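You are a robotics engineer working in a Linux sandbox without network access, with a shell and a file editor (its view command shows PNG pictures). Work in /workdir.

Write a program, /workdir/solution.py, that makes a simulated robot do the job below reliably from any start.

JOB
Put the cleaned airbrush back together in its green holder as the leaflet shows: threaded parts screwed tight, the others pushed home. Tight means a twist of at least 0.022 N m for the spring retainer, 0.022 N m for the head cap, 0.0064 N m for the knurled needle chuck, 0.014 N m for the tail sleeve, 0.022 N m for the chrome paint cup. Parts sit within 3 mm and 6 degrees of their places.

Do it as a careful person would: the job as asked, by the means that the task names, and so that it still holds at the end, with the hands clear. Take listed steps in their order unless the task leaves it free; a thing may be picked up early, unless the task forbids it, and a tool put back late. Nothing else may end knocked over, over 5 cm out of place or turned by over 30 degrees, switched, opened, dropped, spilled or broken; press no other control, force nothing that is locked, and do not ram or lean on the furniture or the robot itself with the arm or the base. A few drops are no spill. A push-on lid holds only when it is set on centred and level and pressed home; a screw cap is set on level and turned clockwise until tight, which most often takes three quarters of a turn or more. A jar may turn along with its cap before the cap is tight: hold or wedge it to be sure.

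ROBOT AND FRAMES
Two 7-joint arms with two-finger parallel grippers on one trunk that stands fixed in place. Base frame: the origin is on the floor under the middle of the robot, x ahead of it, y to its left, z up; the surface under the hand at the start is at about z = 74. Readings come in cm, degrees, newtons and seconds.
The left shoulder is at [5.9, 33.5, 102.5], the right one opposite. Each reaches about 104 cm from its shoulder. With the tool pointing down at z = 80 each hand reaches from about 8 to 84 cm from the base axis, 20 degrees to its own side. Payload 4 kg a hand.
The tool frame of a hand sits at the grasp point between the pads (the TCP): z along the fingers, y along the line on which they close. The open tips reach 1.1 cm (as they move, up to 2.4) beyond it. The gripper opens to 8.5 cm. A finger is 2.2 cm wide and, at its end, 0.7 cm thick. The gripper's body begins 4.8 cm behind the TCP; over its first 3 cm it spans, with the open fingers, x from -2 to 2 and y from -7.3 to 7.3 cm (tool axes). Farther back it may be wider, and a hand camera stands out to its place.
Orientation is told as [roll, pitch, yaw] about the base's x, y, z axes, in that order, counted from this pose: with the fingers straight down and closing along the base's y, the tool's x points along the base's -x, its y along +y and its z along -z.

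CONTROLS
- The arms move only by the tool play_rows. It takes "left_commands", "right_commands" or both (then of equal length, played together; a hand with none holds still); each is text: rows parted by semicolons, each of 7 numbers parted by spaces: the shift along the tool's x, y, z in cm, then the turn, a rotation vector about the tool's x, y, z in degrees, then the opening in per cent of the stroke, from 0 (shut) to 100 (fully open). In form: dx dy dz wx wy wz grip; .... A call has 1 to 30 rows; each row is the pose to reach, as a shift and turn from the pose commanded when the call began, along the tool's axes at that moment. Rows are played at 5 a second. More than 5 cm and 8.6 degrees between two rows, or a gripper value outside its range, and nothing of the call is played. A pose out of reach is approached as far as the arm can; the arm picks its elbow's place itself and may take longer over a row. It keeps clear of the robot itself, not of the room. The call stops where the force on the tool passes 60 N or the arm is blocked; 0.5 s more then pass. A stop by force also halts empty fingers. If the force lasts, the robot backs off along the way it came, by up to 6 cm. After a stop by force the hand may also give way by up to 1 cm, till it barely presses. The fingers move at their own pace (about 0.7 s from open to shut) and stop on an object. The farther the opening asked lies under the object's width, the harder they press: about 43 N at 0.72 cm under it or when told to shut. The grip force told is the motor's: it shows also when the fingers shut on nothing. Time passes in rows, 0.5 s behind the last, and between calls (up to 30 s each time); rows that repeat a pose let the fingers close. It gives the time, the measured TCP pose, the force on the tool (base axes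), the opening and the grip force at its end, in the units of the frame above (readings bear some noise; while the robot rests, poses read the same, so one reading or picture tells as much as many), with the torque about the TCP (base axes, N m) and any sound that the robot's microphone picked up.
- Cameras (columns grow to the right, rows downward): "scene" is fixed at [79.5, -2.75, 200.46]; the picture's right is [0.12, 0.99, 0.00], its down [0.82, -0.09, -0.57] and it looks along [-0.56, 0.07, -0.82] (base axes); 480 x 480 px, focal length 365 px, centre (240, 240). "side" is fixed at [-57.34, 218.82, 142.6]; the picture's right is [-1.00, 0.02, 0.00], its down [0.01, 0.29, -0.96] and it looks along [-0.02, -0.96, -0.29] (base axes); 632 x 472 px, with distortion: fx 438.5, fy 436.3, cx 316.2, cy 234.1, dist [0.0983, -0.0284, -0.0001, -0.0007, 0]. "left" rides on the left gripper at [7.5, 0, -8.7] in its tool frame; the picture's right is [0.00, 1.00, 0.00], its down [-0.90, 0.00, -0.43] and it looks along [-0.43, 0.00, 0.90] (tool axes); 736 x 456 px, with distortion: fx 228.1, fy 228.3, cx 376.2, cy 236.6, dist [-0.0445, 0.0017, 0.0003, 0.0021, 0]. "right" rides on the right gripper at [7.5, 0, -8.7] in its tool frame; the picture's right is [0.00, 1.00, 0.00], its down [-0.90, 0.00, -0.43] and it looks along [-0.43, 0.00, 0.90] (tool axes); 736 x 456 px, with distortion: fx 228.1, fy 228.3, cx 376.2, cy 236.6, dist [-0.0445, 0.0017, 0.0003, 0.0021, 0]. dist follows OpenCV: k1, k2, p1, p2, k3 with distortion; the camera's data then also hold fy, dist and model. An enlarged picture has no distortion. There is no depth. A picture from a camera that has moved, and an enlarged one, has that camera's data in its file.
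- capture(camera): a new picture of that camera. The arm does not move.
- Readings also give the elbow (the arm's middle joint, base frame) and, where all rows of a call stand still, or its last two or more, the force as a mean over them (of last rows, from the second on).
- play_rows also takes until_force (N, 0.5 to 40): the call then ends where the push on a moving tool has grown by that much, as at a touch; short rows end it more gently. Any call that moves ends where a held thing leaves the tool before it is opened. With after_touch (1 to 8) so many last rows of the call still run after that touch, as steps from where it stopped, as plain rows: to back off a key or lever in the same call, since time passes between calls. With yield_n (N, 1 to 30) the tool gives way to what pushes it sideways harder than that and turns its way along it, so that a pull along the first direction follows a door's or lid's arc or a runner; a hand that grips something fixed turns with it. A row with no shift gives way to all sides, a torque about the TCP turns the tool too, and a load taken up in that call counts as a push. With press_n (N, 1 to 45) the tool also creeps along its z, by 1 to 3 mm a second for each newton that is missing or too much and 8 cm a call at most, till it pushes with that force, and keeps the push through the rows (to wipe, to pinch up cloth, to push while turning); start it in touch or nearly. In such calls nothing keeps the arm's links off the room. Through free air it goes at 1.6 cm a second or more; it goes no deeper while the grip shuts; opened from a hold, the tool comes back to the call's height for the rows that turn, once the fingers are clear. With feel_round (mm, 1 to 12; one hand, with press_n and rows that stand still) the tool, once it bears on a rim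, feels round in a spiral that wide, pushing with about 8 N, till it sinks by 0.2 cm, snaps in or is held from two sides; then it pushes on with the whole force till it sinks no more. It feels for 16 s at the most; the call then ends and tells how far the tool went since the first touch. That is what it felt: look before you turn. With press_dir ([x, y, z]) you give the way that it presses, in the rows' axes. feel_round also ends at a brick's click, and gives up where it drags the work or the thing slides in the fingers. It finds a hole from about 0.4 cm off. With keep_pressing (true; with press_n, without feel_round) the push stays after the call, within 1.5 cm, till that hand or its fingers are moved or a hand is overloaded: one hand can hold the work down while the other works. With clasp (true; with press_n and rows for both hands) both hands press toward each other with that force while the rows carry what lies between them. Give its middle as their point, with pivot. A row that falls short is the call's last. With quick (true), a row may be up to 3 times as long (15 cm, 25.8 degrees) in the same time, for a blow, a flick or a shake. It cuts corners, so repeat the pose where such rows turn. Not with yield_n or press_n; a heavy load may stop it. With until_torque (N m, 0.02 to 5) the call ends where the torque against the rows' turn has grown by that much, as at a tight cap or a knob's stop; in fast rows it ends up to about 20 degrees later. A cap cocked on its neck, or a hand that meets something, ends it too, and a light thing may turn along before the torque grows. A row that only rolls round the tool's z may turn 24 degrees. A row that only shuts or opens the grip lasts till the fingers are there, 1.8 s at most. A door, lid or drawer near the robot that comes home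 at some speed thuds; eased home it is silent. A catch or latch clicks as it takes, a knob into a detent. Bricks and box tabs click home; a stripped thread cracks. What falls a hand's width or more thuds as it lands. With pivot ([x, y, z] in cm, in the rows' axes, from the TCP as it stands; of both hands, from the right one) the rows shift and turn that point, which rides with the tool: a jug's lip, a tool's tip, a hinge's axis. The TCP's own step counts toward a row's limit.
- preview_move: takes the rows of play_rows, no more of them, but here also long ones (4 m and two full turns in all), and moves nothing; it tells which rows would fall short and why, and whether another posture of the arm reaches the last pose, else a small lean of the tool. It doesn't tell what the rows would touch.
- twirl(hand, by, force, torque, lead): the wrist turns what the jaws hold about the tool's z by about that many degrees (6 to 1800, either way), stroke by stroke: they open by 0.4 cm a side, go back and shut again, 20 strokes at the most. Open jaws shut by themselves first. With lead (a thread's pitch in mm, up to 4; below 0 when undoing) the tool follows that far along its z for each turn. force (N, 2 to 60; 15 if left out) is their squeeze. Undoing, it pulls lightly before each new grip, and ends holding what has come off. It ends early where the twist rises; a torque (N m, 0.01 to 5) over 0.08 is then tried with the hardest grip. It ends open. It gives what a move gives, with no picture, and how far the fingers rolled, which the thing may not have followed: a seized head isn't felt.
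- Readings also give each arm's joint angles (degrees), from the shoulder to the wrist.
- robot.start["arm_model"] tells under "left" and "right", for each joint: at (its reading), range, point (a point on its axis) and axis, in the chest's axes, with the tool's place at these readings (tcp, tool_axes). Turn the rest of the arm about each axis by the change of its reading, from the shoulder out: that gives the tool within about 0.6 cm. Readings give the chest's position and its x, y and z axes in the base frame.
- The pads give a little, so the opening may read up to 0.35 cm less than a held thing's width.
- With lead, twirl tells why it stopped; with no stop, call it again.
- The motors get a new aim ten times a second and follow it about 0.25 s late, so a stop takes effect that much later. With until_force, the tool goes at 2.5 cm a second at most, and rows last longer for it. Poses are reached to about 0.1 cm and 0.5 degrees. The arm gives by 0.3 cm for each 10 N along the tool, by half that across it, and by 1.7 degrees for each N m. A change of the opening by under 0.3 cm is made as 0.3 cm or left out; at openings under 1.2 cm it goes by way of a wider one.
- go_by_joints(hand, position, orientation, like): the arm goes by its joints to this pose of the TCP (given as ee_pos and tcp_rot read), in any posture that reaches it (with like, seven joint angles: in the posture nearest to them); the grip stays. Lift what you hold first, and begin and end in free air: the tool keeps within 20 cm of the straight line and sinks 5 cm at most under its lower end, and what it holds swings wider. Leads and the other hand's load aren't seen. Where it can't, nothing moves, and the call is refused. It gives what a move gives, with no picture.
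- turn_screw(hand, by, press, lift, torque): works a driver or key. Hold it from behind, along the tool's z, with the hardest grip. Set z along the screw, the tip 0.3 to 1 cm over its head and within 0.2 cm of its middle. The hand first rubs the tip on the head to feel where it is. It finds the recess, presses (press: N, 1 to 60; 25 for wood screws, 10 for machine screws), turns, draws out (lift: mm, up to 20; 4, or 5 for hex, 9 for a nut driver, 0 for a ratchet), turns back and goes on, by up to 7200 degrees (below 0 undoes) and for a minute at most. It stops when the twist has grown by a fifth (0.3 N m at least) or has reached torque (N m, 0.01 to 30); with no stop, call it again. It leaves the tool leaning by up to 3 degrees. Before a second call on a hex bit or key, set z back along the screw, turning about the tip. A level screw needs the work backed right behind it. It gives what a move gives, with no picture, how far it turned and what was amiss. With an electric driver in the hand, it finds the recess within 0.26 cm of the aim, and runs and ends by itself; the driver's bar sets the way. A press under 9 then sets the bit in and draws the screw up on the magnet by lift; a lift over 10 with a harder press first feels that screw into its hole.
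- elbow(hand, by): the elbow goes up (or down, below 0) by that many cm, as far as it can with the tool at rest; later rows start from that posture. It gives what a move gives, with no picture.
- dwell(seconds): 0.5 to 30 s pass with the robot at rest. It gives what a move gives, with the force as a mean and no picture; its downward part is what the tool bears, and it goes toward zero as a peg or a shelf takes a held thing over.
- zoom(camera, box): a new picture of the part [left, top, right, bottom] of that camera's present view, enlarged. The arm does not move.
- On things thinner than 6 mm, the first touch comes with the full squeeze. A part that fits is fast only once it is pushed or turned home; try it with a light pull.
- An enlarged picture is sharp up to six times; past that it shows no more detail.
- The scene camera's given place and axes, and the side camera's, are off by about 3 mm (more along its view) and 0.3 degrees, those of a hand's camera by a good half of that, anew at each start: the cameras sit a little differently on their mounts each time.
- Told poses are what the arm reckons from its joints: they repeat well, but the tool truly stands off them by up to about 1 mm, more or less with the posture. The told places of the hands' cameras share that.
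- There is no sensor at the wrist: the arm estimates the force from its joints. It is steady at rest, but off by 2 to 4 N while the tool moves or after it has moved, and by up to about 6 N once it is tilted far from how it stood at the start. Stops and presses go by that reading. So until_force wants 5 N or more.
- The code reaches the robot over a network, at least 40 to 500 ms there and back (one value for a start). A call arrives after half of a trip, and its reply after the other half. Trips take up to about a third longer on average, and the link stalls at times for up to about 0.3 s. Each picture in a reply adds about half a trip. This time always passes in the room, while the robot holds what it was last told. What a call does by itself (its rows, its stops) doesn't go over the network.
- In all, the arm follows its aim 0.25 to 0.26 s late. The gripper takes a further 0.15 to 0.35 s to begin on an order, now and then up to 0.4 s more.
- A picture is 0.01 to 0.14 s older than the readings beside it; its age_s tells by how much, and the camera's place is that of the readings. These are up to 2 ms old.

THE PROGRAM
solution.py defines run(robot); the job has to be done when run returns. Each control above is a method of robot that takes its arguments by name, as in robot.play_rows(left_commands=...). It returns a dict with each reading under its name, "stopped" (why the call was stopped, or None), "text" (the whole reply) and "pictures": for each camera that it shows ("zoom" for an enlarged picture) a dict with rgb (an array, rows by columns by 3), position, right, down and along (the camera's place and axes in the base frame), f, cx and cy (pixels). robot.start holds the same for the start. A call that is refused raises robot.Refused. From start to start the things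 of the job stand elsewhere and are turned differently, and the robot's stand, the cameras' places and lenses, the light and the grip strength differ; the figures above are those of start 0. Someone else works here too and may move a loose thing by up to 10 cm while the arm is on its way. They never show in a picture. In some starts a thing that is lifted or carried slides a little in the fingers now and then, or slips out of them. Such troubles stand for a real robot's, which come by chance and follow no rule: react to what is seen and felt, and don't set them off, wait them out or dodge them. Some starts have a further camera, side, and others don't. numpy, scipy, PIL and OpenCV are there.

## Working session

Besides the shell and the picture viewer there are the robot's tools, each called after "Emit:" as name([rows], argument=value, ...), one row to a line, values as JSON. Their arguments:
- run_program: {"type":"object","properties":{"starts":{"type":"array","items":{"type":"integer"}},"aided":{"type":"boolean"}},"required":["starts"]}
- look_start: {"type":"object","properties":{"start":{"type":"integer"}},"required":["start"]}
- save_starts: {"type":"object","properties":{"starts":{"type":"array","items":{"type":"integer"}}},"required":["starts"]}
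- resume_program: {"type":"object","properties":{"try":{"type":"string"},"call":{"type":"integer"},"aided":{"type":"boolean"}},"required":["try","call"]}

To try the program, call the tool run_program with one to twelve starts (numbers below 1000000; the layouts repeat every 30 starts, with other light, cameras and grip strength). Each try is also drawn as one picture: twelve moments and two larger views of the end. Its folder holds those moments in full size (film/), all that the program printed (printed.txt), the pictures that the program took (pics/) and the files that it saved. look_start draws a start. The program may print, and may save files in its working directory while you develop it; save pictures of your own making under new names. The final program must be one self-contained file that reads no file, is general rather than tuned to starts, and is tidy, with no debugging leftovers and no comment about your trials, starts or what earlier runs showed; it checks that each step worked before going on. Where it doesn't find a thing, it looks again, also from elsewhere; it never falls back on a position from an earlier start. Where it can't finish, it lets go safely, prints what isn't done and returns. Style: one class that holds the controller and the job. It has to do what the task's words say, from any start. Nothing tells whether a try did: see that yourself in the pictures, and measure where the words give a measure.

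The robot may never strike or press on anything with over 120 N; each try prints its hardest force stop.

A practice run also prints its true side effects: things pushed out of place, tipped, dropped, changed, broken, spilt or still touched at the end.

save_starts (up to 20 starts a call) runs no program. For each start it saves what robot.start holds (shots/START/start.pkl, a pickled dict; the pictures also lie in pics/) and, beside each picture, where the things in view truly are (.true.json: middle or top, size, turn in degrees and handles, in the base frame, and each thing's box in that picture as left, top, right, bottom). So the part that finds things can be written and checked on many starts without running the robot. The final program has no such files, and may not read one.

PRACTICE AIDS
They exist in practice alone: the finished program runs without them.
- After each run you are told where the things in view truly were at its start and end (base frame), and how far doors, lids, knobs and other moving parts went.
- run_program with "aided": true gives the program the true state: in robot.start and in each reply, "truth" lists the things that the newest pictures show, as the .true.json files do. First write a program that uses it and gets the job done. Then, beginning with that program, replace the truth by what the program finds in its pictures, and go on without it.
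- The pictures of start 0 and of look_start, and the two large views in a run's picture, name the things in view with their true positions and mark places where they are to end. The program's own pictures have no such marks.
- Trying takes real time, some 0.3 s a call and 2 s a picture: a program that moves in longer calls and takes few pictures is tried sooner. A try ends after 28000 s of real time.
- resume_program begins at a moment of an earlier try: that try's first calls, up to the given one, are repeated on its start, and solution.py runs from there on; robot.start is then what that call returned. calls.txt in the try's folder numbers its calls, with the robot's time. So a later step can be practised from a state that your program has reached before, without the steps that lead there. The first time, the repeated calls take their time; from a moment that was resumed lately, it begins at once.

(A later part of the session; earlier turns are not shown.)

Emit:
run_program(starts=[3,15,8,2,0,4,6,9,14,17,10,7], aided=true)

```text
start 3: the program ran to its end; ended at 1265 s after 550 calls; force stops 0; side effects: ab body is still touched; ab nozzle is still touched; picture: runs/058_start3/film.png
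truly, at the start (base frame, cm): airbrush holder middle [46.3, 8.5, 78.5], turned 168.0 degrees; bare airbrush barrel middle [32.7, 8.2, 75.5], turned 0.0 degrees; return spring middle [46.5, -3.0, 77.0], turned -90.0 degrees; trigger button middle [32.5, -3.0, 77.1], turned -90.0 degrees; needle tube middle [39.5, -3.0, 77.1], turned -90.0 degrees; spring retainer middle [32.5, -10.0, 76.9], turned -90.0 degrees; head cap middle [44.0, 20.0, 77.2], turned -90.0 degrees; long needle middle [39.4, -16.9, 80.8], turned -90.0 degrees; knurled needle chuck middle [39.5, -10.0, 77.1], turned -90.0 degrees; tail sleeve middle [46.5, -10.0, 77.7], turned -90.0 degrees; chrome paint cup middle [29.6, 1.4, 76.0], turned 19.0 degrees; paint cup lid middle [25.8, 16.4, 75.4], turned -92.0 degrees; airbrush board middle [42.0, 8.5, 76.7], turned -90.0 degrees; airbrush leaflet middle [70.4, 7.6, 87.3], turned -90.0 degrees
truly, at the end (base frame, cm): airbrush holder middle [30.3, 17.7, 78.6], turned -94.0 degrees; bare airbrush barrel middle [30.3, 18.1, 80.6], turned -75.0 degrees; return spring middle [30.1, 15.9, 82.0], turned 176.0 degrees; trigger button middle [31.0, -2.9, 75.9], turned -108.0 degrees; needle tube middle [30.1, 15.0, 82.1], turned 177.0 degrees; spring retainer middle [30.0, 14.4, 82.1], turned 177.0 degrees; brass nozzle middle [30.6, 23.2, 82.1], turned 178.0 degrees; head cap middle [44.2, 20.2, 77.2], turned -89.0 degrees; long needle middle [40.2, -16.9, 80.8], turned -89.0 degrees; knurled needle chuck middle [40.1, -9.9, 77.1], turned -89.0 degrees; tail sleeve middle [47.1, -9.8, 77.7], turned -89.0 degrees; chrome paint cup middle [47.2, 36.0, 76.1], turned 18.0 degrees; paint cup lid middle [52.0, 32.4, 76.3], turned -91.0 degrees; airbrush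 board middle [42.4, 8.7, 76.7], turned -89.0 degrees; airbrush leaflet middle [70.4, 7.6, 87.3], turned -90.0 degrees
SystemError('time is up')
done ['tube', 'spring', 'retainer']

start 15: the program ran to its end; ended at 777 s after 450 calls; force stops 0; side effects: none; picture: runs/058_start15/film.png
truly, at the start (base frame, cm): airbrush holder middle [47.7, 1.7, 78.5], turned 14.0 degrees; bare airbrush barrel middle [37.7, 3.2, 75.5], turned 0.0 degrees; return spring middle [51.5, -8.0, 77.0], turned -90.0 degrees; trigger button middle [37.5, -8.0, 77.1], turned -90.0 degrees; needle tube middle [44.5, -8.0, 77.1], turned -90.0 degrees; spring retainer middle [37.5, -15.0, 76.9], turned -90.0 degrees; head cap middle [49.0, 15.0, 77.2], turned -90.0 degrees; long needle middle [44.5, -21.9, 80.8], turned -90.0 degrees; knurled needle chuck middle [44.5, -15.0, 77.1], turned -90.0 degrees; tail sleeve middle [51.5, -15.0, 77.7], turned -90.0 degrees; chrome paint cup middle [55.9, 26.4, 76.0], turned 136.0 degrees; paint cup lid middle [57.9, -3.3, 75.8], turned -144.0 degrees; airbrush board middle [47.0, 3.5, 76.7], turned -90.0 degrees; airbrush leaflet middle [75.4, 10.1, 87.3], turned -88.0 degrees
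truly, at the end (base frame, cm): airbrush holder middle [35.8, 12.5, 78.5], turned -93.0 degrees; bare airbrush barrel middle [35.9, 13.0, 80.6], turned 104.0 degrees; return spring middle [52.5, -7.7, 77.0], turned -89.0 degrees; trigger button middle [51.3, -13.7, 75.4], turned -105.0 degrees; needle tube middle [35.7, 9.9, 82.1], turned 177.0 degrees; spring retainer middle [38.7, -15.0, 76.9], turned -89.0 degrees; brass nozzle middle [50.0, 3.6, 75.2], turned 77.0 degrees; head cap middle [49.5, 15.3, 77.2], turned -89.0 degrees; long needle middle [45.9, -21.9, 80.8], turned -89.0 degrees; knurled needle chuck middle [45.7, -14.8, 77.1], turned -89.0 degrees; tail sleeve middle [52.7, -14.7, 77.7], turned -89.0 degrees; chrome paint cup middle [56.1, 26.8, 76.1], turned 140.0 degrees; paint cup lid middle [47.1, 34.8, 75.8], turned -143.0 degrees; airbrush board middle [47.8, 3.7, 76.7], turned -89.0 degrees; airbrush leaflet middle [75.4, 10.1, 87.3], turned -88.0 degrees; orange t-shirt middle [72.3, -50.2, 77.6], its own corners (two of the hem, then the upper outer ends) [[72.8, -58.1, 74.5], [71.9, -50.9, 74.5], [82.1, -45.2, 74.5], [64.6, -55.7, 74.5]], the middle of its top edge [74.6, -41.8, 74.9], 21% lying open
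Trouble: the nozzle doesn't show before its seat.
Trouble: the nozzle doesn't show before its seat.
done ['tube']

start 8: the program ran to its end; ended at 1019 s after 484 calls; force stops 0; side effects: ab body is still touched; picture: runs/058_start8/film.png
truly, at the start (base frame, cm): airbrush holder middle [43.0, -1.5, 78.5], turned -90.0 degrees; bare airbrush barrel middle [32.7, -1.8, 75.5], turned 0.0 degrees; return spring middle [46.5, -13.0, 77.0], turned -90.0 degrees; trigger button middle [32.5, -13.0, 77.1], turned -90.0 degrees; needle tube middle [39.5, -13.0, 77.1], turned -90.0 degrees; spring retainer middle [32.5, -20.0, 76.9], turned -90.0 degrees; brass nozzle middle [36.0, 10.0, 77.3], turned -90.0 degrees; head cap middle [44.0, 10.0, 77.2], turned -90.0 degrees; long needle middle [39.5, -26.9, 80.8], turned -90.0 degrees; knurled needle chuck middle [39.5, -20.0, 77.1], turned -90.0 degrees; tail sleeve middle [46.5, -20.0, 77.7], turned -90.0 degrees; chrome paint cup middle [33.0, 20.6, 76.0], turned 16.0 degrees; paint cup lid middle [53.9, -0.5, 75.8], turned 91.0 degrees; orange t-shirt middle [67.3, -55.2, 77.6], its own corners (two of the hem, then the upper outer ends) [[67.8, -63.1, 74.5], [66.9, -55.9, 74.5], [77.1, -50.2, 74.5], [59.6, -60.7, 74.5]], the middle of its top edge [69.6, -46.8, 74.9], 21% lying open; airbrush leaflet middle [69.8, -8.6, 87.3], turned -94.0 degrees; shirt basket middle [68.2, -55.5, 77.5], turned 0.0 degrees
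truly, at the end (base frame, cm): airbrush holder middle [30.3, 7.5, 78.5], turned -93.0 degrees; bare airbrush barrel middle [30.3, 8.0, 80.6], turned -175.0 degrees; return spring middle [30.1, 5.9, 82.0], turned 177.0 degrees; trigger button middle [41.7, -57.5, 74.5], turned 24.0 degrees; needle tube middle [30.1, 4.9, 82.1], turned 177.0 degrees; spring retainer middle [30.0, 4.4, 82.1], turned 177.0 degrees; brass nozzle middle [30.5, 12.5, 82.1], turned -3.0 degrees; head cap middle [44.3, 10.2, 77.2], turned -89.0 degrees; long needle middle [40.1, -26.8, 80.8], turned -89.0 degrees; knurled needle chuck middle [40.1, -19.9, 77.1], turned -89.0 degrees; tail sleeve middle [47.1, -19.8, 77.7], turned -89.0 degrees; chrome paint cup middle [47.2, 26.0, 76.1], turned 16.0 degrees; paint cup lid middle [48.8, -32.2, 75.8], turned 91.0 degrees; airbrush board middle [42.4, -1.4, 76.7], turned -89.0 degrees; airbrush leaflet middle [69.8, -8.6, 87.3], turned -94.0 degrees
done ['tube', 'spring', 'retainer', 'nozzle']

start 2: the program ran to its end; ended at 935 s after 662 calls; force stops 0; side effects: none; picture: runs/058_start2/film.png
truly, at the start (base frame, cm): airbrush holder middle [50.2, -6.7, 78.5], turned -44.0 degrees; bare airbrush barrel middle [37.3, -4.0, 75.5], turned 0.0 degrees; return spring middle [51.1, -15.1, 77.0], turned -90.0 degrees; trigger button middle [37.1, -15.2, 77.1], turned -90.0 degrees; needle tube middle [44.1, -15.2, 77.1], turned -90.0 degrees; spring retainer middle [37.2, -22.2, 76.9], turned -90.0 degrees; brass nozzle middle [40.5, 7.8, 77.3], turned -90.0 degrees; head cap middle [48.5, 7.8, 77.2], turned -90.0 degrees; long needle middle [44.1, -29.1, 80.8], turned -90.0 degrees; knurled needle chuck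 middle [44.2, -22.2, 77.1], turned -90.0 degrees; tail sleeve middle [51.2, -22.1, 77.7], turned -90.0 degrees; chrome paint cup middle [58.8, 8.6, 76.0], turned -101.0 degrees; paint cup lid middle [55.4, 16.6, 75.8], turned -109.0 degrees; airbrush board middle [46.6, -3.7, 76.7], turned -90.0 degrees; airbrush leaflet middle [75.1, -8.8, 87.3], turned -94.0 degrees
truly, at the end (base frame, cm): airbrush holder middle [34.8, 5.3, 78.5], turned -94.0 degrees; bare airbrush barrel middle [34.8, 5.8, 80.6], turned 91.0 degrees; return spring middle [51.1, -15.1, 77.0], turned -90.0 degrees; trigger button middle [37.1, -15.2, 77.1], turned -90.0 degrees; needle tube middle [44.1, -15.2, 77.1], turned -90.0 degrees; spring retainer middle [37.1, -22.2, 76.9], turned -90.0 degrees; brass nozzle middle [48.4, -3.6, 75.8], turned -44.0 degrees; head cap middle [48.5, 7.8, 77.2], turned -90.0 degrees; long needle middle [44.1, -29.1, 80.8], turned -90.0 degrees; knurled needle chuck middle [44.1, -22.2, 77.1], turned -90.0 degrees; tail sleeve middle [51.1, -22.1, 77.7], turned -90.0 degrees; chrome paint cup middle [58.8, 8.6, 76.1], turned -105.0 degrees; paint cup lid middle [55.4, 16.6, 75.8], turned -109.0 degrees; airbrush board middle [46.6, -3.7, 76.7], turned -90.0 degrees; airbrush leaflet middle [75.1, -8.8, 87.3], turned -94.0 degrees; orange t-shirt middle [72.3, -60.2, 77.6], its own corners (two of the hem, then the upper outer ends) [[72.8, -68.1, 74.5], [71.9, -60.9, 74.5], [82.1, -55.2, 74.5], [64.6, -65.7, 74.5]], the middle of its top edge [74.6, -51.8, 74.9], 21% lying open
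Trouble: the nozzle doesn't show before its seat.
Trouble: the nozzle doesn't go in.
done []

start 0: the program ran to its end; ended at 1228 s after 838 calls; force stops 0; side effects: ab body is still touched; ab nozzle is still touched; picture: runs/058_start0/film.png
truly, at the start (base frame, cm): airbrush holder middle [44.7, -6.0, 78.5], turned -172.0 degrees; bare airbrush barrel middle [32.7, -6.8, 75.5], turned 0.0 degrees; return spring middle [46.5, -18.0, 77.0], turned -90.0 degrees; trigger button middle [32.5, -18.0, 77.1], turned -90.0 degrees; needle tube middle [39.5, -18.0, 77.1], turned -90.0 degrees; spring retainer middle [32.5, -25.0, 76.9], turned -90.0 degrees; brass nozzle middle [36.0, 5.0, 77.3], turned -90.0 degrees; head cap middle [44.0, 5.0, 77.2], turned -90.0 degrees; long needle middle [39.5, -31.9, 80.8], turned -90.0 degrees; knurled needle chuck middle [39.5, -25.0, 77.1], turned -90.0 degrees; tail sleeve middle [46.5, -25.0, 77.7], turned -90.0 degrees; chrome paint cup middle [27.1, -8.5, 75.4], turned -174.0 degrees; paint cup lid middle [30.4, 20.1, 75.8], turned -154.0 degrees; airbrush leaflet middle [69.0, -12.2, 87.3], turned -87.0 degrees; orange t-shirt middle [67.3, -60.2, 77.6], its own corners (two of the hem, then the upper outer ends) [[67.8, -68.1, 74.5], [66.9, -60.9, 74.5], [77.1, -55.2, 74.5], [59.6, -65.7, 74.5]], the middle of its top edge [69.6, -51.8, 74.9], 21% lying open; shirt basket middle [68.2, -60.5, 77.5], turned 0.0 degrees
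truly, at the end (base frame, cm): airbrush holder middle [30.5, 2.5, 78.5], turned -92.0 degrees; bare airbrush barrel middle [30.5, 3.0, 80.6], turned -107.0 degrees; return spring middle [47.2, -17.8, 77.0], turned -89.0 degrees; trigger button middle [34.8, -16.2, 75.4], turned -48.0 degrees; needle tube middle [30.3, -0.1, 82.0], turned 178.0 degrees; spring retainer middle [33.3, -25.0, 76.9], turned -89.0 degrees; brass nozzle middle [30.8, 8.9, 82.0], turned 177.0 degrees; head cap middle [44.3, 5.2, 77.2], turned -89.0 degrees; long needle middle [40.5, -31.9, 80.8], turned -89.0 degrees; knurled needle chuck middle [40.3, -24.9, 77.1], turned -89.0 degrees; tail sleeve middle [47.3, -24.8, 77.7], turned -89.0 degrees; chrome paint cup middle [47.5, 21.0, 76.1], turned 8.0 degrees; paint cup lid middle [51.1, 25.9, 75.8], turned -153.0 degrees; airbrush board middle [42.5, -6.4, 76.7], turned -89.0 degrees; airbrush leaflet middle [69.0, -12.2, 87.3], turned -87.0 degrees
Trouble: the nozzle doesn't go in.
SystemError('time is up')
done ['tube']

start 4: the program ran to its end; ended at 965 s after 451 calls; force stops 0; side effects: ab body is still touched; picture: runs/058_start4/film.png
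truly, at the start (base frame, cm): airbrush holder middle [47.1, -6.1, 78.5], turned 28.0 degrees; bare airbrush barrel middle [32.7, -6.8, 75.5], turned 0.0 degrees; return spring middle [46.5, -18.0, 77.0], turned -90.0 degrees; trigger button middle [32.5, -18.0, 77.1], turned -90.0 degrees; needle tube middle [39.5, -18.0, 77.1], turned -90.0 degrees; spring retainer middle [32.5, -25.0, 76.9], turned -90.0 degrees; brass nozzle middle [36.0, 5.0, 77.3], turned -90.0 degrees; head cap middle [44.0, 5.0, 77.2], turned -90.0 degrees; long needle middle [39.5, -31.9, 80.8], turned -90.0 degrees; knurled needle chuck middle [39.5, -25.0, 77.1], turned -90.0 degrees; tail sleeve middle [46.5, -25.0, 77.7], turned -90.0 degrees; chrome paint cup middle [29.7, 16.6, 76.0], turned 140.0 degrees; paint cup lid middle [25.0, 8.0, 75.0], turned 67.0 degrees; airbrush board middle [42.0, -6.5, 76.7], turned -90.0 degrees; airbrush leaflet middle [71.1, -7.5, 87.3], turned -83.0 degrees
truly, at the end (base frame, cm): airbrush holder middle [30.5, 2.4, 78.5], turned -94.0 degrees; bare airbrush barrel middle [30.5, 2.9, 80.6], turned -36.0 degrees; return spring middle [46.9, -17.8, 77.0], turned -89.0 degrees; trigger button middle [33.0, -17.9, 77.1], turned -88.0 degrees; needle tube middle [30.3, -0.2, 82.0], turned 176.0 degrees; spring retainer middle [33.0, -25.0, 76.9], turned -89.0 degrees; brass nozzle middle [30.9, 7.5, 82.1], turned -5.0 degrees; head cap middle [44.2, 5.1, 77.2], turned -89.0 degrees; long needle middle [40.1, -31.8, 80.8], turned -89.0 degrees; knurled needle chuck middle [40.0, -24.9, 77.1], turned -89.0 degrees; tail sleeve middle [47.0, -24.8, 77.7], turned -89.0 degrees; chrome paint cup middle [46.8, 21.0, 76.1], turned 141.0 degrees; paint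 cup lid middle [50.9, 25.8, 75.9], turned 68.0 degrees; airbrush board middle [42.3, -6.4, 76.7], turned -89.0 degrees; airbrush leaflet middle [71.1, -7.5, 87.3], turned -83.0 degrees
done ['tube', 'nozzle']

start 6: the program ran to its end; ended at 944 s after 406 calls; force stops 0; side effects: ab body is still touched; picture: runs/058_start6/film.png
truly, at the start (base frame, cm): airbrush holder middle [51.7, 3.7, 78.5], turned -45.0 degrees; bare airbrush barrel middle [40.6, 5.3, 75.5], turned 0.0 degrees; return spring middle [54.4, -5.9, 77.0], turned -90.0 degrees; trigger button middle [40.4, -6.0, 77.1], turned -90.0 degrees; needle tube middle [47.4, -5.9, 77.1], turned -90.0 degrees; spring retainer middle [40.4, -12.9, 76.9], turned -90.0 degrees; brass nozzle middle [43.8, 17.1, 77.3], turned -90.0 degrees; head cap middle [51.8, 17.1, 77.2], turned -90.0 degrees; long needle middle [47.4, -19.8, 80.8], turned -90.0 degrees; knurled needle chuck middle [47.4, -12.9, 77.1], turned -90.0 degrees; tail sleeve middle [54.4, -12.9, 77.7], turned -90.0 degrees; chrome paint cup middle [44.2, 29.3, 76.0], turned -107.0 degrees; paint cup lid middle [39.5, -1.6, 75.8], turned 20.0 degrees; airbrush board middle [49.8, 5.6, 76.7], turned -90.0 degrees; airbrush leaflet middle [76.1, 0.8, 87.3], turned -92.0 degrees
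truly, at the end (base frame, cm): airbrush holder middle [38.1, 14.2, 78.5], turned -94.0 degrees; bare airbrush barrel middle [38.1, 14.6, 80.6], turned 172.0 degrees; return spring middle [54.4, -5.9, 77.0], turned -90.0 degrees; trigger button middle [40.4, -6.0, 77.1], turned -90.0 degrees; needle tube middle [47.4, -6.0, 77.1], turned -90.0 degrees; spring retainer middle [40.5, -13.0, 76.9], turned -90.0 degrees; head cap middle [38.3, 19.3, 82.1], turned 177.0 degrees; long needle middle [47.4, -19.9, 80.8], turned -90.0 degrees; knurled needle chuck middle [47.5, -13.0, 77.1], turned -90.0 degrees; tail sleeve middle [54.5, -12.9, 77.7], turned -90.0 degrees; chrome paint cup middle [54.1, 32.3, 76.1], turned -107.0 degrees; paint cup lid middle [49.4, 36.5, 75.8], turned 19.0 degrees; airbrush board middle [49.8, 5.6, 76.7], turned -90.0 degrees; airbrush leaflet middle [76.1, 0.8, 87.3], turned -92.0 degrees
done ['nozzle', 'cap']

start 9: the program ran to its end; ended at 1180 s after 739 calls; force stops 0; side effects: ab body is still touched; picture: runs/058_start9/film.png
truly, at the start (base frame, cm): airbrush holder middle [57.5, -2.3, 78.5], turned 45.0 degrees; bare airbrush barrel middle [42.7, -1.8, 75.5], turned 0.0 degrees; return spring middle [56.5, -13.0, 77.0], turned -90.0 degrees; trigger button middle [42.5, -13.0, 77.1], turned -90.0 degrees; needle tube middle [49.5, -13.0, 77.1], turned -90.0 degrees; spring retainer middle [42.5, -20.0, 76.9], turned -90.0 degrees; brass nozzle middle [46.0, 10.0, 77.3], turned -90.0 degrees; head cap middle [54.0, 10.0, 77.2], turned -90.0 degrees; long needle middle [49.5, -26.9, 80.8], turned -90.0 degrees; knurled needle chuck middle [49.5, -20.0, 77.1], turned -90.0 degrees; tail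 sleeve middle [56.5, -20.0, 77.7], turned -90.0 degrees; chrome paint cup middle [63.6, 13.4, 76.0], turned 162.0 degrees; paint cup lid middle [38.2, 8.4, 75.8], turned -136.0 degrees; airbrush board middle [52.0, -1.5, 76.7], turned -90.0 degrees; airbrush leaflet middle [80.9, -4.3, 87.3], turned -90.0 degrees
truly, at the end (base frame, cm): airbrush holder middle [40.2, 7.0, 78.5], turned -94.0 degrees; bare airbrush barrel middle [40.2, 7.4, 80.6], turned 139.0 degrees; trigger button middle [42.5, -13.1, 77.1], turned -90.0 degrees; needle tube middle [49.5, -13.1, 77.1], turned -90.0 degrees; spring retainer middle [42.5, -20.1, 76.9], turned -90.0 degrees; brass nozzle middle [40.5, 11.9, 82.0], turned -4.0 degrees; head cap middle [40.5, 12.3, 82.0], turned -4.0 degrees; long needle middle [49.5, -27.0, 80.8], turned -90.0 degrees; knurled needle chuck middle [49.5, -20.1, 77.1], turned -90.0 degrees; tail sleeve middle [56.5, -20.1, 77.7], turned -90.0 degrees; chrome paint cup middle [63.5, 13.3, 76.0], turned 162.0 degrees; paint cup lid middle [56.9, 25.4, 75.8], turned -136.0 degrees; airbrush board middle [52.0, -1.6, 76.7], turned -90.0 degrees; airbrush leaflet middle [80.9, -4.3, 87.3], turned -90.0 degrees
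Trouble: the nozzle doesn't show before its seat.
SystemError('time is up')
done ['nozzle']

start 14: the program ran to its end; ended at 1211 s after 773 calls; force stops 0; side effects: none; picture: runs/058_start14/film.png
truly, at the start (base frame, cm): airbrush holder middle [47.7, 1.3, 78.5], turned -30.0 degrees; bare airbrush barrel middle [31.7, -1.1, 75.5], turned 2.0 degrees; return spring middle [45.8, -11.9, 77.0], turned -88.0 degrees; trigger button middle [31.8, -12.3, 77.1], turned -88.0 degrees; needle tube middle [38.8, -12.1, 77.1], turned -88.0 degrees; spring retainer middle [32.0, -19.3, 76.9], turned -88.0 degrees; brass nozzle middle [34.6, 10.8, 77.3], turned -88.0 degrees; head cap middle [42.6, 11.0, 77.2], turned -88.0 degrees; long needle middle [39.1, -26.1, 80.8], turned -88.0 degrees; knurled needle chuck middle [39.0, -19.1, 77.1], turned -88.0 degrees; tail sleeve middle [46.0, -18.9, 77.7], turned -88.0 degrees; chrome paint cup middle [39.0, 17.4, 76.0], turned 142.0 degrees; paint cup lid middle [28.8, 23.0, 75.8], turned 25.0 degrees; airbrush leaflet middle [67.4, -11.7, 87.3], turned -90.0 degrees; airbrush board middle [41.0, -0.6, 76.7], turned -88.0 degrees
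truly, at the end (base frame, cm): airbrush holder middle [29.1, 8.1, 78.5], turned -92.0 degrees; bare airbrush barrel middle [29.1, 8.6, 80.6], turned 102.0 degrees; return spring middle [45.8, -12.0, 77.0], turned -88.0 degrees; trigger button middle [31.8, -12.3, 77.1], turned -88.0 degrees; needle tube middle [38.8, -12.2, 77.1], turned -88.0 degrees; spring retainer middle [32.0, -19.3, 76.9], turned -88.0 degrees; brass nozzle middle [44.1, -0.4, 75.2], turned -102.0 degrees; head cap middle [42.7, 11.0, 77.2], turned -88.0 degrees; long needle middle [39.2, -26.1, 80.8], turned -88.0 degrees; knurled needle chuck middle [39.0, -19.1, 77.1], turned -88.0 degrees; tail sleeve middle [46.0, -19.0, 77.7], turned -88.0 degrees; chrome paint cup middle [39.0, 17.3, 76.0], turned 142.0 degrees; paint cup lid middle [45.1, 26.6, 75.8], turned 25.0 degrees; airbrush board middle [41.0, -0.6, 76.7], turned -88.0 degrees; airbrush leaflet middle [67.4, -11.7, 87.3], turned -90.0 degrees; orange t-shirt middle [67.3, -55.2, 77.6], its own corners (two of the hem, then the upper outer ends) [[67.8, -63.1, 74.5], [66.9, -55.9, 74.5], [77.1, -50.2, 74.5], [59.6, -60.7, 74.5]], the middle of its top edge [69.6, -46.8, 74.9], 21% lying open
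Trouble: the nozzle doesn't show before its seat.
Trouble: the nozzle doesn't go in.
done []

start 17: the program ran to its end; ended at 928 s after 485 calls; force stops 0; side effects: ab body is still touched; picture: runs/058_start17/film.png
truly, at the start (base frame, cm): airbrush holder middle [54.3, 1.2, 78.5], turned -168.0 degrees; bare airbrush barrel middle [42.7, 3.2, 75.5], turned 0.0 degrees; return spring middle [56.5, -8.0, 77.0], turned -90.0 degrees; trigger button middle [42.5, -8.0, 77.1], turned -90.0 degrees; needle tube middle [49.5, -8.0, 77.1], turned -90.0 degrees; spring retainer middle [42.5, -15.0, 76.9], turned -90.0 degrees; brass nozzle middle [46.0, 15.0, 77.3], turned -90.0 degrees; head cap middle [54.0, 15.0, 77.2], turned -90.0 degrees; long needle middle [49.5, -21.9, 80.8], turned -90.0 degrees; knurled needle chuck middle [49.5, -15.0, 77.1], turned -90.0 degrees; tail sleeve middle [56.5, -15.0, 77.7], turned -90.0 degrees; chrome paint cup middle [58.9, 23.7, 76.0], turned 168.0 degrees; paint cup lid middle [51.1, 25.2, 75.8], turned 50.0 degrees; airbrush board middle [52.0, 3.5, 76.7], turned -90.0 degrees; airbrush leaflet middle [80.5, -1.9, 87.3], turned -95.0 degrees
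truly, at the end (base frame, cm): airbrush holder middle [40.1, 12.5, 78.5], turned -94.0 degrees; bare airbrush barrel middle [40.1, 12.9, 80.7], turned -64.0 degrees; trigger button middle [42.5, -8.0, 77.1], turned -90.0 degrees; needle tube middle [49.5, -8.0, 77.1], turned -90.0 degrees; spring retainer middle [42.5, -15.0, 76.9], turned -90.0 degrees; brass nozzle middle [40.5, 17.4, 82.1], turned -4.0 degrees; head cap middle [54.0, 15.0, 77.2], turned -90.0 degrees; long needle middle [49.4, -21.9, 80.8], turned -90.0 degrees; knurled needle chuck middle [49.5, -15.0, 77.1], turned -90.0 degrees; tail sleeve middle [56.5, -15.0, 77.7], turned -90.0 degrees; chrome paint cup middle [58.8, 23.7, 76.1], turned 168.0 degrees; paint cup lid middle [51.1, 25.2, 75.8], turned 50.0 degrees; airbrush board middle [52.0, 3.5, 76.7], turned -90.0 degrees; airbrush leaflet middle [80.5, -1.9, 87.3], turned -95.0 degrees
done ['nozzle']

start 10: the program ran to its end; ended at 914 s after 558 calls; force stops 0; side effects: none; picture: runs/058_start10/film.png
truly, at the start (base frame, cm): airbrush holder middle [45.8, -3.1, 78.5], turned 93.0 degrees; bare airbrush barrel middle [32.7, -1.8, 75.5], turned 0.0 degrees; return spring middle [46.5, -13.0, 77.0], turned -90.0 degrees; trigger button middle [32.5, -13.0, 77.1], turned -90.0 degrees; needle tube middle [39.5, -13.0, 77.1], turned -90.0 degrees; spring retainer middle [32.5, -20.0, 76.9], turned -90.0 degrees; brass nozzle middle [36.0, 10.0, 77.3], turned -90.0 degrees; head cap middle [44.0, 10.0, 77.2], turned -90.0 degrees; long needle middle [39.5, -26.9, 80.8], turned -90.0 degrees; knurled needle chuck middle [39.5, -20.0, 77.1], turned -90.0 degrees; tail sleeve middle [46.5, -20.0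, 77.7], turned -90.0 degrees; chrome paint cup middle [37.7, 23.9, 76.0], turned 126.0 degrees; paint cup lid middle [24.1, 12.6, 74.9], turned 173.0 degrees; airbrush leaflet middle [69.9, -3.7, 87.3], turned -98.0 degrees; airbrush board middle [42.0, -1.5, 76.7], turned -90.0 degrees
truly, at the end (base frame, cm): airbrush holder middle [30.2, 7.3, 78.5], turned -94.0 degrees; bare airbrush barrel middle [30.2, 7.8, 80.6], turned 105.0 degrees; return spring middle [46.5, -13.0, 77.0], turned -90.0 degrees; trigger button middle [32.5, -13.0, 77.1], turned -90.0 degrees; needle tube middle [39.5, -13.0, 77.1], turned -90.0 degrees; spring retainer middle [32.5, -20.0, 76.9], turned -90.0 degrees; brass nozzle middle [45.4, -1.7, 75.2], turned -104.0 degrees; head cap middle [44.0, 10.0, 77.2], turned -90.0 degrees; long needle middle [39.4, -26.9, 80.8], turned -90.0 degrees; knurled needle chuck middle [39.5, -20.0, 77.1], turned -90.0 degrees; tail sleeve middle [46.5, -20.0, 77.7], turned -90.0 degrees; chrome paint cup middle [46.4, 25.6, 76.0], turned 127.0 degrees; paint cup lid middle [50.8, 30.5, 75.8], turned 173.0 degrees; airbrush board middle [42.0, -1.5, 76.7], turned -90.0 degrees; airbrush leaflet middle [69.9, -3.7, 87.3], turned -98.0 degrees; orange t-shirt middle [67.3, -55.2, 77.6], its own corners (two of the hem, then the upper outer ends) [[67.8, -63.1, 74.5], [66.9, -55.9, 74.5], [77.1, -50.2, 74.5], [59.6, -60.7, 74.5]], the middle of its top edge [69.6, -46.8, 74.9], 21% lying open
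Trouble: the nozzle doesn't show before its seat.
Trouble: the nozzle hung askew in the fingers.
done []

start 7: the program ran to its end; ended at 1296 s after 807 calls; force stops 0; side effects: ab body is still touched; ab nozzle is still touched; picture: runs/058_start7/film.png
truly, at the start (base frame, cm): airbrush holder middle [43.0, -11.5, 78.5], turned -90.0 degrees; bare airbrush barrel middle [32.7, -11.8, 75.5], turned 0.0 degrees; return spring middle [46.5, -23.0, 77.0], turned -90.0 degrees; trigger button middle [32.5, -23.0, 77.1], turned -90.0 degrees; needle tube middle [39.5, -23.0, 77.1], turned -90.0 degrees; spring retainer middle [32.5, -30.0, 76.9], turned -90.0 degrees; brass nozzle middle [36.0, 0.0, 77.3], turned -90.0 degrees; head cap middle [44.0, 0.0, 77.2], turned -90.0 degrees; long needle middle [39.5, -36.9, 80.8], turned -90.0 degrees; knurled needle chuck middle [39.5, -30.0, 77.1], turned -90.0 degrees; tail sleeve middle [46.5, -30.0, 77.7], turned -90.0 degrees; chrome paint cup middle [41.3, 6.8, 76.0], turned 75.0 degrees; paint cup lid middle [53.5, -14.4, 75.8], turned -143.0 degrees; airbrush board middle [42.0, -11.5, 76.7], turned -90.0 degrees; airbrush leaflet middle [70.2, -2.8, 87.3], turned -98.0 degrees; orange t-shirt middle [67.3, -65.2, 77.6], its own corners (two of the hem, then the upper outer ends) [[67.8, -73.1, 74.5], [66.9, -65.9, 74.5], [77.1, -60.2, 74.5], [59.6, -70.7, 74.5]], the middle of its top edge [69.6, -56.8, 74.9], 21% lying open
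truly, at the end (base frame, cm): airbrush holder middle [30.3, -2.6, 78.5], turned -94.0 degrees; bare airbrush barrel middle [30.3, -2.2, 80.6], turned 17.0 degrees; return spring middle [46.5, -23.0, 77.0], turned -90.0 degrees; trigger button middle [32.5, -23.0, 77.1], turned -90.0 degrees; needle tube middle [39.5, -23.0, 77.1], turned -90.0 degrees; spring retainer middle [32.5, -30.0, 76.9], turned -90.0 degrees; brass nozzle middle [31.4, 10.4, 84.1], turned -12.0 degrees; head cap middle [44.0, 0.0, 77.2], turned -90.0 degrees; long needle middle [39.5, -37.0, 80.8], turned -90.0 degrees; knurled needle chuck middle [39.5, -30.0, 77.1], turned -90.0 degrees; tail sleeve middle [46.5, -30.0, 77.7], turned -90.0 degrees; chrome paint cup middle [41.2, 6.8, 76.1], turned 79.0 degrees; paint cup lid middle [46.8, 15.3, 75.8], turned -142.0 degrees; airbrush board middle [42.0, -11.5, 76.7], turned -90.0 degrees; airbrush leaflet middle [70.2, -2.8, 87.3], turned -98.0 degrees
Trouble: the nozzle doesn't go in.
SystemError('time is up')
done []
```

```bash
cd /workdir; for s in 2 14 17 10 7; do echo "== $s"; grep -h "STEER\|MOUTH\|TROUBLE\|in hand" runs/058_start$s/log.txt | sed 's/^ *//' | sed -n 2,100p | awk '/STEER/{n=NF; printf "%s %s %s %s %s %s n=%d :", $1,$2,$3,$4,$5,$6,n-6; for(i=n-5;i<=n;i++) printf " %s",$i; print ""; next} {print}' | cut -c1-150 | head -14; done
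```

```text
== 2
#157 -> in hand [-0.06  0.03  2.83] [ 0.  0. -1.] [35.16 12.95 82.11] t90.0 h86.0 true [35.2, 13.0, 82.1] y-3 t90
#166 MOUTH by [-0.013, 0.045, 0.046] at [0.022, 1.082, -0.03]
#190 STEER [0. 0.] False -2-4@98/1 n=23 : -1+2@71/-0 -2+2@71/-0 +1+1@71/-0 -0+0@71/1 -0+1@74/4 -0+1@74/4
#199 MOUTH by [0.009, 0.008, 0.024] at [0.046, 1.036, -0.023]
#213 STEER [0.03 0. ] False n=14 : +3-2@70/-0 +3+0@71/2 +1+4@71/4 -0+2@70/5 +0+2@70/5 -0+2@70/7
#222 MOUTH by [-0.015, 0.012, -0.015] at [0.09, 1.036, -0.022]
#242 STEER [-0.03 0. ] False n=20 : -5+1@68/4 -1+0@68/5 -1+0@69/5 -0+0@69/5 -1+1@69/5 -1+1@68/8
#251 MOUTH by [-0.024, 0.029, 0.033] at [-0.007, 1.032, -0.056]
#273 STEER [0. 0.03] False -1+5@91/0 n=21 : +2-1@66/2 +2-1@66/1 +2+1@65/2 +1+1@65/4 +1+1@65/4 -1+2@64/7
#282 MOUTH by [0.009, -0.04, 0.001] at [-0.043, 1.087, 0.043]
#306 STEER [ 0. -0.03] False n=24 : -3-3@71/-1 +1+1@71/-0 +0+1@71/-0 +1+1@71/0 +1+1@71/0 -2+2@68/1
#312 TROUBLE the nozzle doesn't show before its seat ['fit_part', 'enter', 'mouth', 'sight_mouth']
#346 -> in hand [0.06 0.02 2.86] [-0.18  0.   -0.98] [35.17 12.83 82.  ] t99.3 h90.9 true [35.2, 12.9, 82.0] y-20 t97
#351 MOUTH by [0.009, 0.019, 0.008] at [-0.008, 1.128, -0.046]
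== 14
#184 -> in hand [-0.    0.04  2.85] [ 0.  0. -1.] [29.37 15.69 82.  ] t90.1 h87.4 true [29.4, 15.7, 82.1] y-4 t90
#192 MOUTH by [-0.022, 0.037, 0.01] at [-0.021, 1.131, -0.018]
#210 STEER [0. 0.] False +5+0@98/-0 n=17 : -3-0@73/1 -0-2@73/3 +0-2@74/3 +1+0@73/4 +1+0@74/4 +4-2@74/6
#219 MOUTH by [0.004, -0.037, 0.04] at [-0.008, 1.138, -0.04]
#232 STEER [0.03 0. ] False n=13 : +4-1@78/0 +3-1@78/0 +3-1@78/2 +2+0@78/4 +2+0@78/4 +3-0@76/8
#241 MOUTH by [0.014, 0.01, 0.038] at [-0.011, 1.099, 0.014]
#257 STEER [-0.03 0. ] False n=16 : -2+3@72/1 -5+1@73/2 -5+1@73/2 -4+0@73/3 -3+0@72/3 -4-3@74/6
#266 MOUTH by [-0.01, -0.025, -0.059] at [-0.043, 1.063, -0.047]
#290 STEER [0. 0.03] False +6+7@104/-0 n=23 : +4-3@75/3 +2-4@74/3 +2-1@76/3 +4-1@75/3 +4-0@75/3 +3-0@77/4
#299 MOUTH by [0.02, -0.007, 0.031] at [-0.084, 1.089, 0.053]
#316 STEER [ 0. -0.03] False n=17 : -1-4@74/3 +0-4@74/6 +2-8@73/6 +1-6@74/6 +2-5@73/5 +1-4@74/7
#325 MOUTH by [0.017, 0.001, -0.01] at [0.017, 1.023, 0.003]
#345 STEER [0.05 0. ] False n=20 : +4-2@75/6 +4-2@74/6 +4-2@74/6 +4+1@74/6 +4+1@74/6 +4-1@74/9
#354 MOUTH by [-0.029, 0.022, 0.003] at [0.124, 1.034, -0.01]
== 17
#165 -> in hand [-0.    0.03  2.83] [ 0.  0. -1.] [40.57 20.31 82.16] t90.0 h86.2 true [40.6, 20.3, 82.2] y-4 t90
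#174 MOUTH by [-0.016, 0.006, 0.007] at [-0.007, 1.166, -0.067]
#196 STEER [0. 0.] True +1+4@107/-0 n=21 : -0+0@72/1 -0-2@70/3 -0-2@63/3 +0-1@56/4 +0-1@56/4 -0-2@51/5
#205 MOUTH by [0.017, -0.015, 0.01] at [0.045, 1.126, -0.037]
#226 STEER [0.03 0. ] False n=21 : +1+0@73/3 +2+1@74/3 +4-1@64/4 +4-1@65/5 +3+0@61/5 +4-1@60/6
#232 MOUTH by [-0.026, 0.018, 0.025] at [0.045, 1.056, -0.072]
#256 STEER [-0.03 0. ] False n=24 : -1-0@72/1 -0-0@72/1 -1+2@70/2 -1+1@69/3 -2+1@69/3 -2+1@69/3
#265 MOUTH by [0.016, 0.012, 0.006] at [-0.073, 1.138, 0.022]
#284 STEER [0. 0.03] True +2+2@99/-0 n=18 : -1+2@71/2 -1+3@71/2 +1+4@61/2 +2+2@58/4 -1+4@58/4 +2+3@50/4
#293 MOUTH by [0.008, -0.046, 0.036] at [-0.023, 1.077, -0.075]
#315 STEER [ 0. -0.03] True n=22 : +2-3@66/1 +2-3@66/2 -3-3@60/3 -2-2@59/3 -3-3@57/4 +1-1@55/6
#324 MOUTH by [0.014, 0.012, -0.009] at [-0.029, 1.015, 0.004]
#345 STEER [0.05 0. ] True n=21 : +5-2@73/2 +4-2@73/2 +5-2@69/3 +4-2@61/3 +4-2@59/3 +5-1@55/4
#350 MOUTH by [-0.007, 0.029, 0.008] at [0.068, 1.075, -0.004]
== 10
#226 -> in hand [-0.02  0.02  2.78] [ 0.  0. -1.] [30.61 14.97 82.13] t89.8 h86.1 true [30.7, 14.9, 82.1] y-5 t90
#235 MOUTH by [-0.023, 0.017, 0.032] at [-0.039, 1.109, 0.024]
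#259 STEER [0. 0.] False +7-2@99/-0 n=23 : -2-1@74/1 -0-2@72/3 +2-1@70/4 +2-2@71/6 +1-1@71/6 +2+0@70/8
#268 MOUTH by [-0.002, -0.012, -0.019] at [-0.062, 1.04, 0.083]
#289 STEER [0.03 0. ] False n=21 : +5+1@72/2 +5+1@72/2 +4+1@72/2 +4+1@72/4 +4+1@71/4 +2+0@73/6
#298 MOUTH by [-0.017, -0.009, 0.003] at [0.026, 1.053, -0.03]
#308 STEER [-0.03 0. ] False n=10 : +2-4@71/1 -1-0@72/2 -2-0@72/2 -3-0@69/3 -3-0@68/4 -3+1@69/6
#317 MOUTH by [0.029, -0.01, 0.02] at [0.015, 1.094, -0.031]
#341 STEER [0. 0.03] False -1+6@99/0 n=23 : -3+4@72/4 -2+4@71/4 -3+3@71/5 -3+3@72/5 -3+3@71/5 +1+3@70/6
#350 MOUTH by [-0.005, -0.005, 0.005] at [0.041, 1.081, 0.044]
#374 STEER [ 0. -0.03] False n=24 : +1-2@70/2 -1-1@67/4 -1-1@66/4 -1-9@65/4 -0-9@65/5 -1-10@63/7
#383 MOUTH by [0.013, -0.041, 0.12] at [-0.059, 1.076, -0.196]
#407 STEER [0.05 0. ] False n=24 : +3+2@72/-1 +3+1@72/-1 +6+5@66/-0 +6+4@65/-0 +6-1@62/1 +7-2@63/1
#416 MOUTH by [0.006, -0.074, -0.009] at [0.031, 1.216, 0.023]
== 7
#186 -> in hand [0.09 0.03 2.75] [ 0.  0. -1.] [31.12  5.29 82.12] t90.0 h86.4 true [31.1, 5.3, 82.1] y-4 t90
#195 MOUTH by [-0.022, -0.011, 0.009] at [0.026, 1.149, -0.088]
#217 STEER [0. 0.] False +4+2@106/0 n=21 : +1-2@74/3 +1-2@75/3 +1-1@75/2 +1-0@75/5 +1-0@75/5 +3+3@74/7
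#222 MOUTH by [0.019, 0.017, 0.031] at [0.007, 1.052, -0.029]
#236 STEER [0.03 0. ] False n=14 : -1-1@75/1 +2+0@73/2 +1+0@72/2 +3+0@72/4 +3+1@72/4 +5+2@72/7
#245 MOUTH by [0.014, -0.016, 0.035] at [0.127, 1.087, -0.065]
#268 STEER [-0.03 0. ] False n=23 : -4-2@76/2 -3-1@76/2 -4-0@76/2 -2+2@74/4 -2+1@74/5 -2+4@74/8
#276 MOUTH by [-0.019, 0.015, 0.001] at [-0.074, 0.988, -0.016]
#300 STEER [0. 0.03] False -6+8@88/0 n=23 : -1+1@72/3 -3+3@71/3 -3+4@71/3 -3+1@70/6 -3+1@70/6 -3+2@71/6
#309 MOUTH by [-0.02, 0.011, -0.04] at [0.058, 1.104, 0.045]
#333 STEER [ 0. -0.03] False n=24 : -1-5@71/1 -4-7@74/2 -3-5@72/2 -3-5@72/2 -2-5@72/3 -2-5@72/3
#342 MOUTH by [0.045, -0.014, 0.023] at [0.021, 1.158, 0.042]
#366 STEER [0.05 0. ] False n=24 : +1-6@70/0 +5+4@66/0 +4+4@66/0 +5+3@66/0 +5+2@66/0 +5+2@65/2
#372 MOUTH by [-0.002, -0.057, 0.038] at [0.029, 1.196, -0.026]
```

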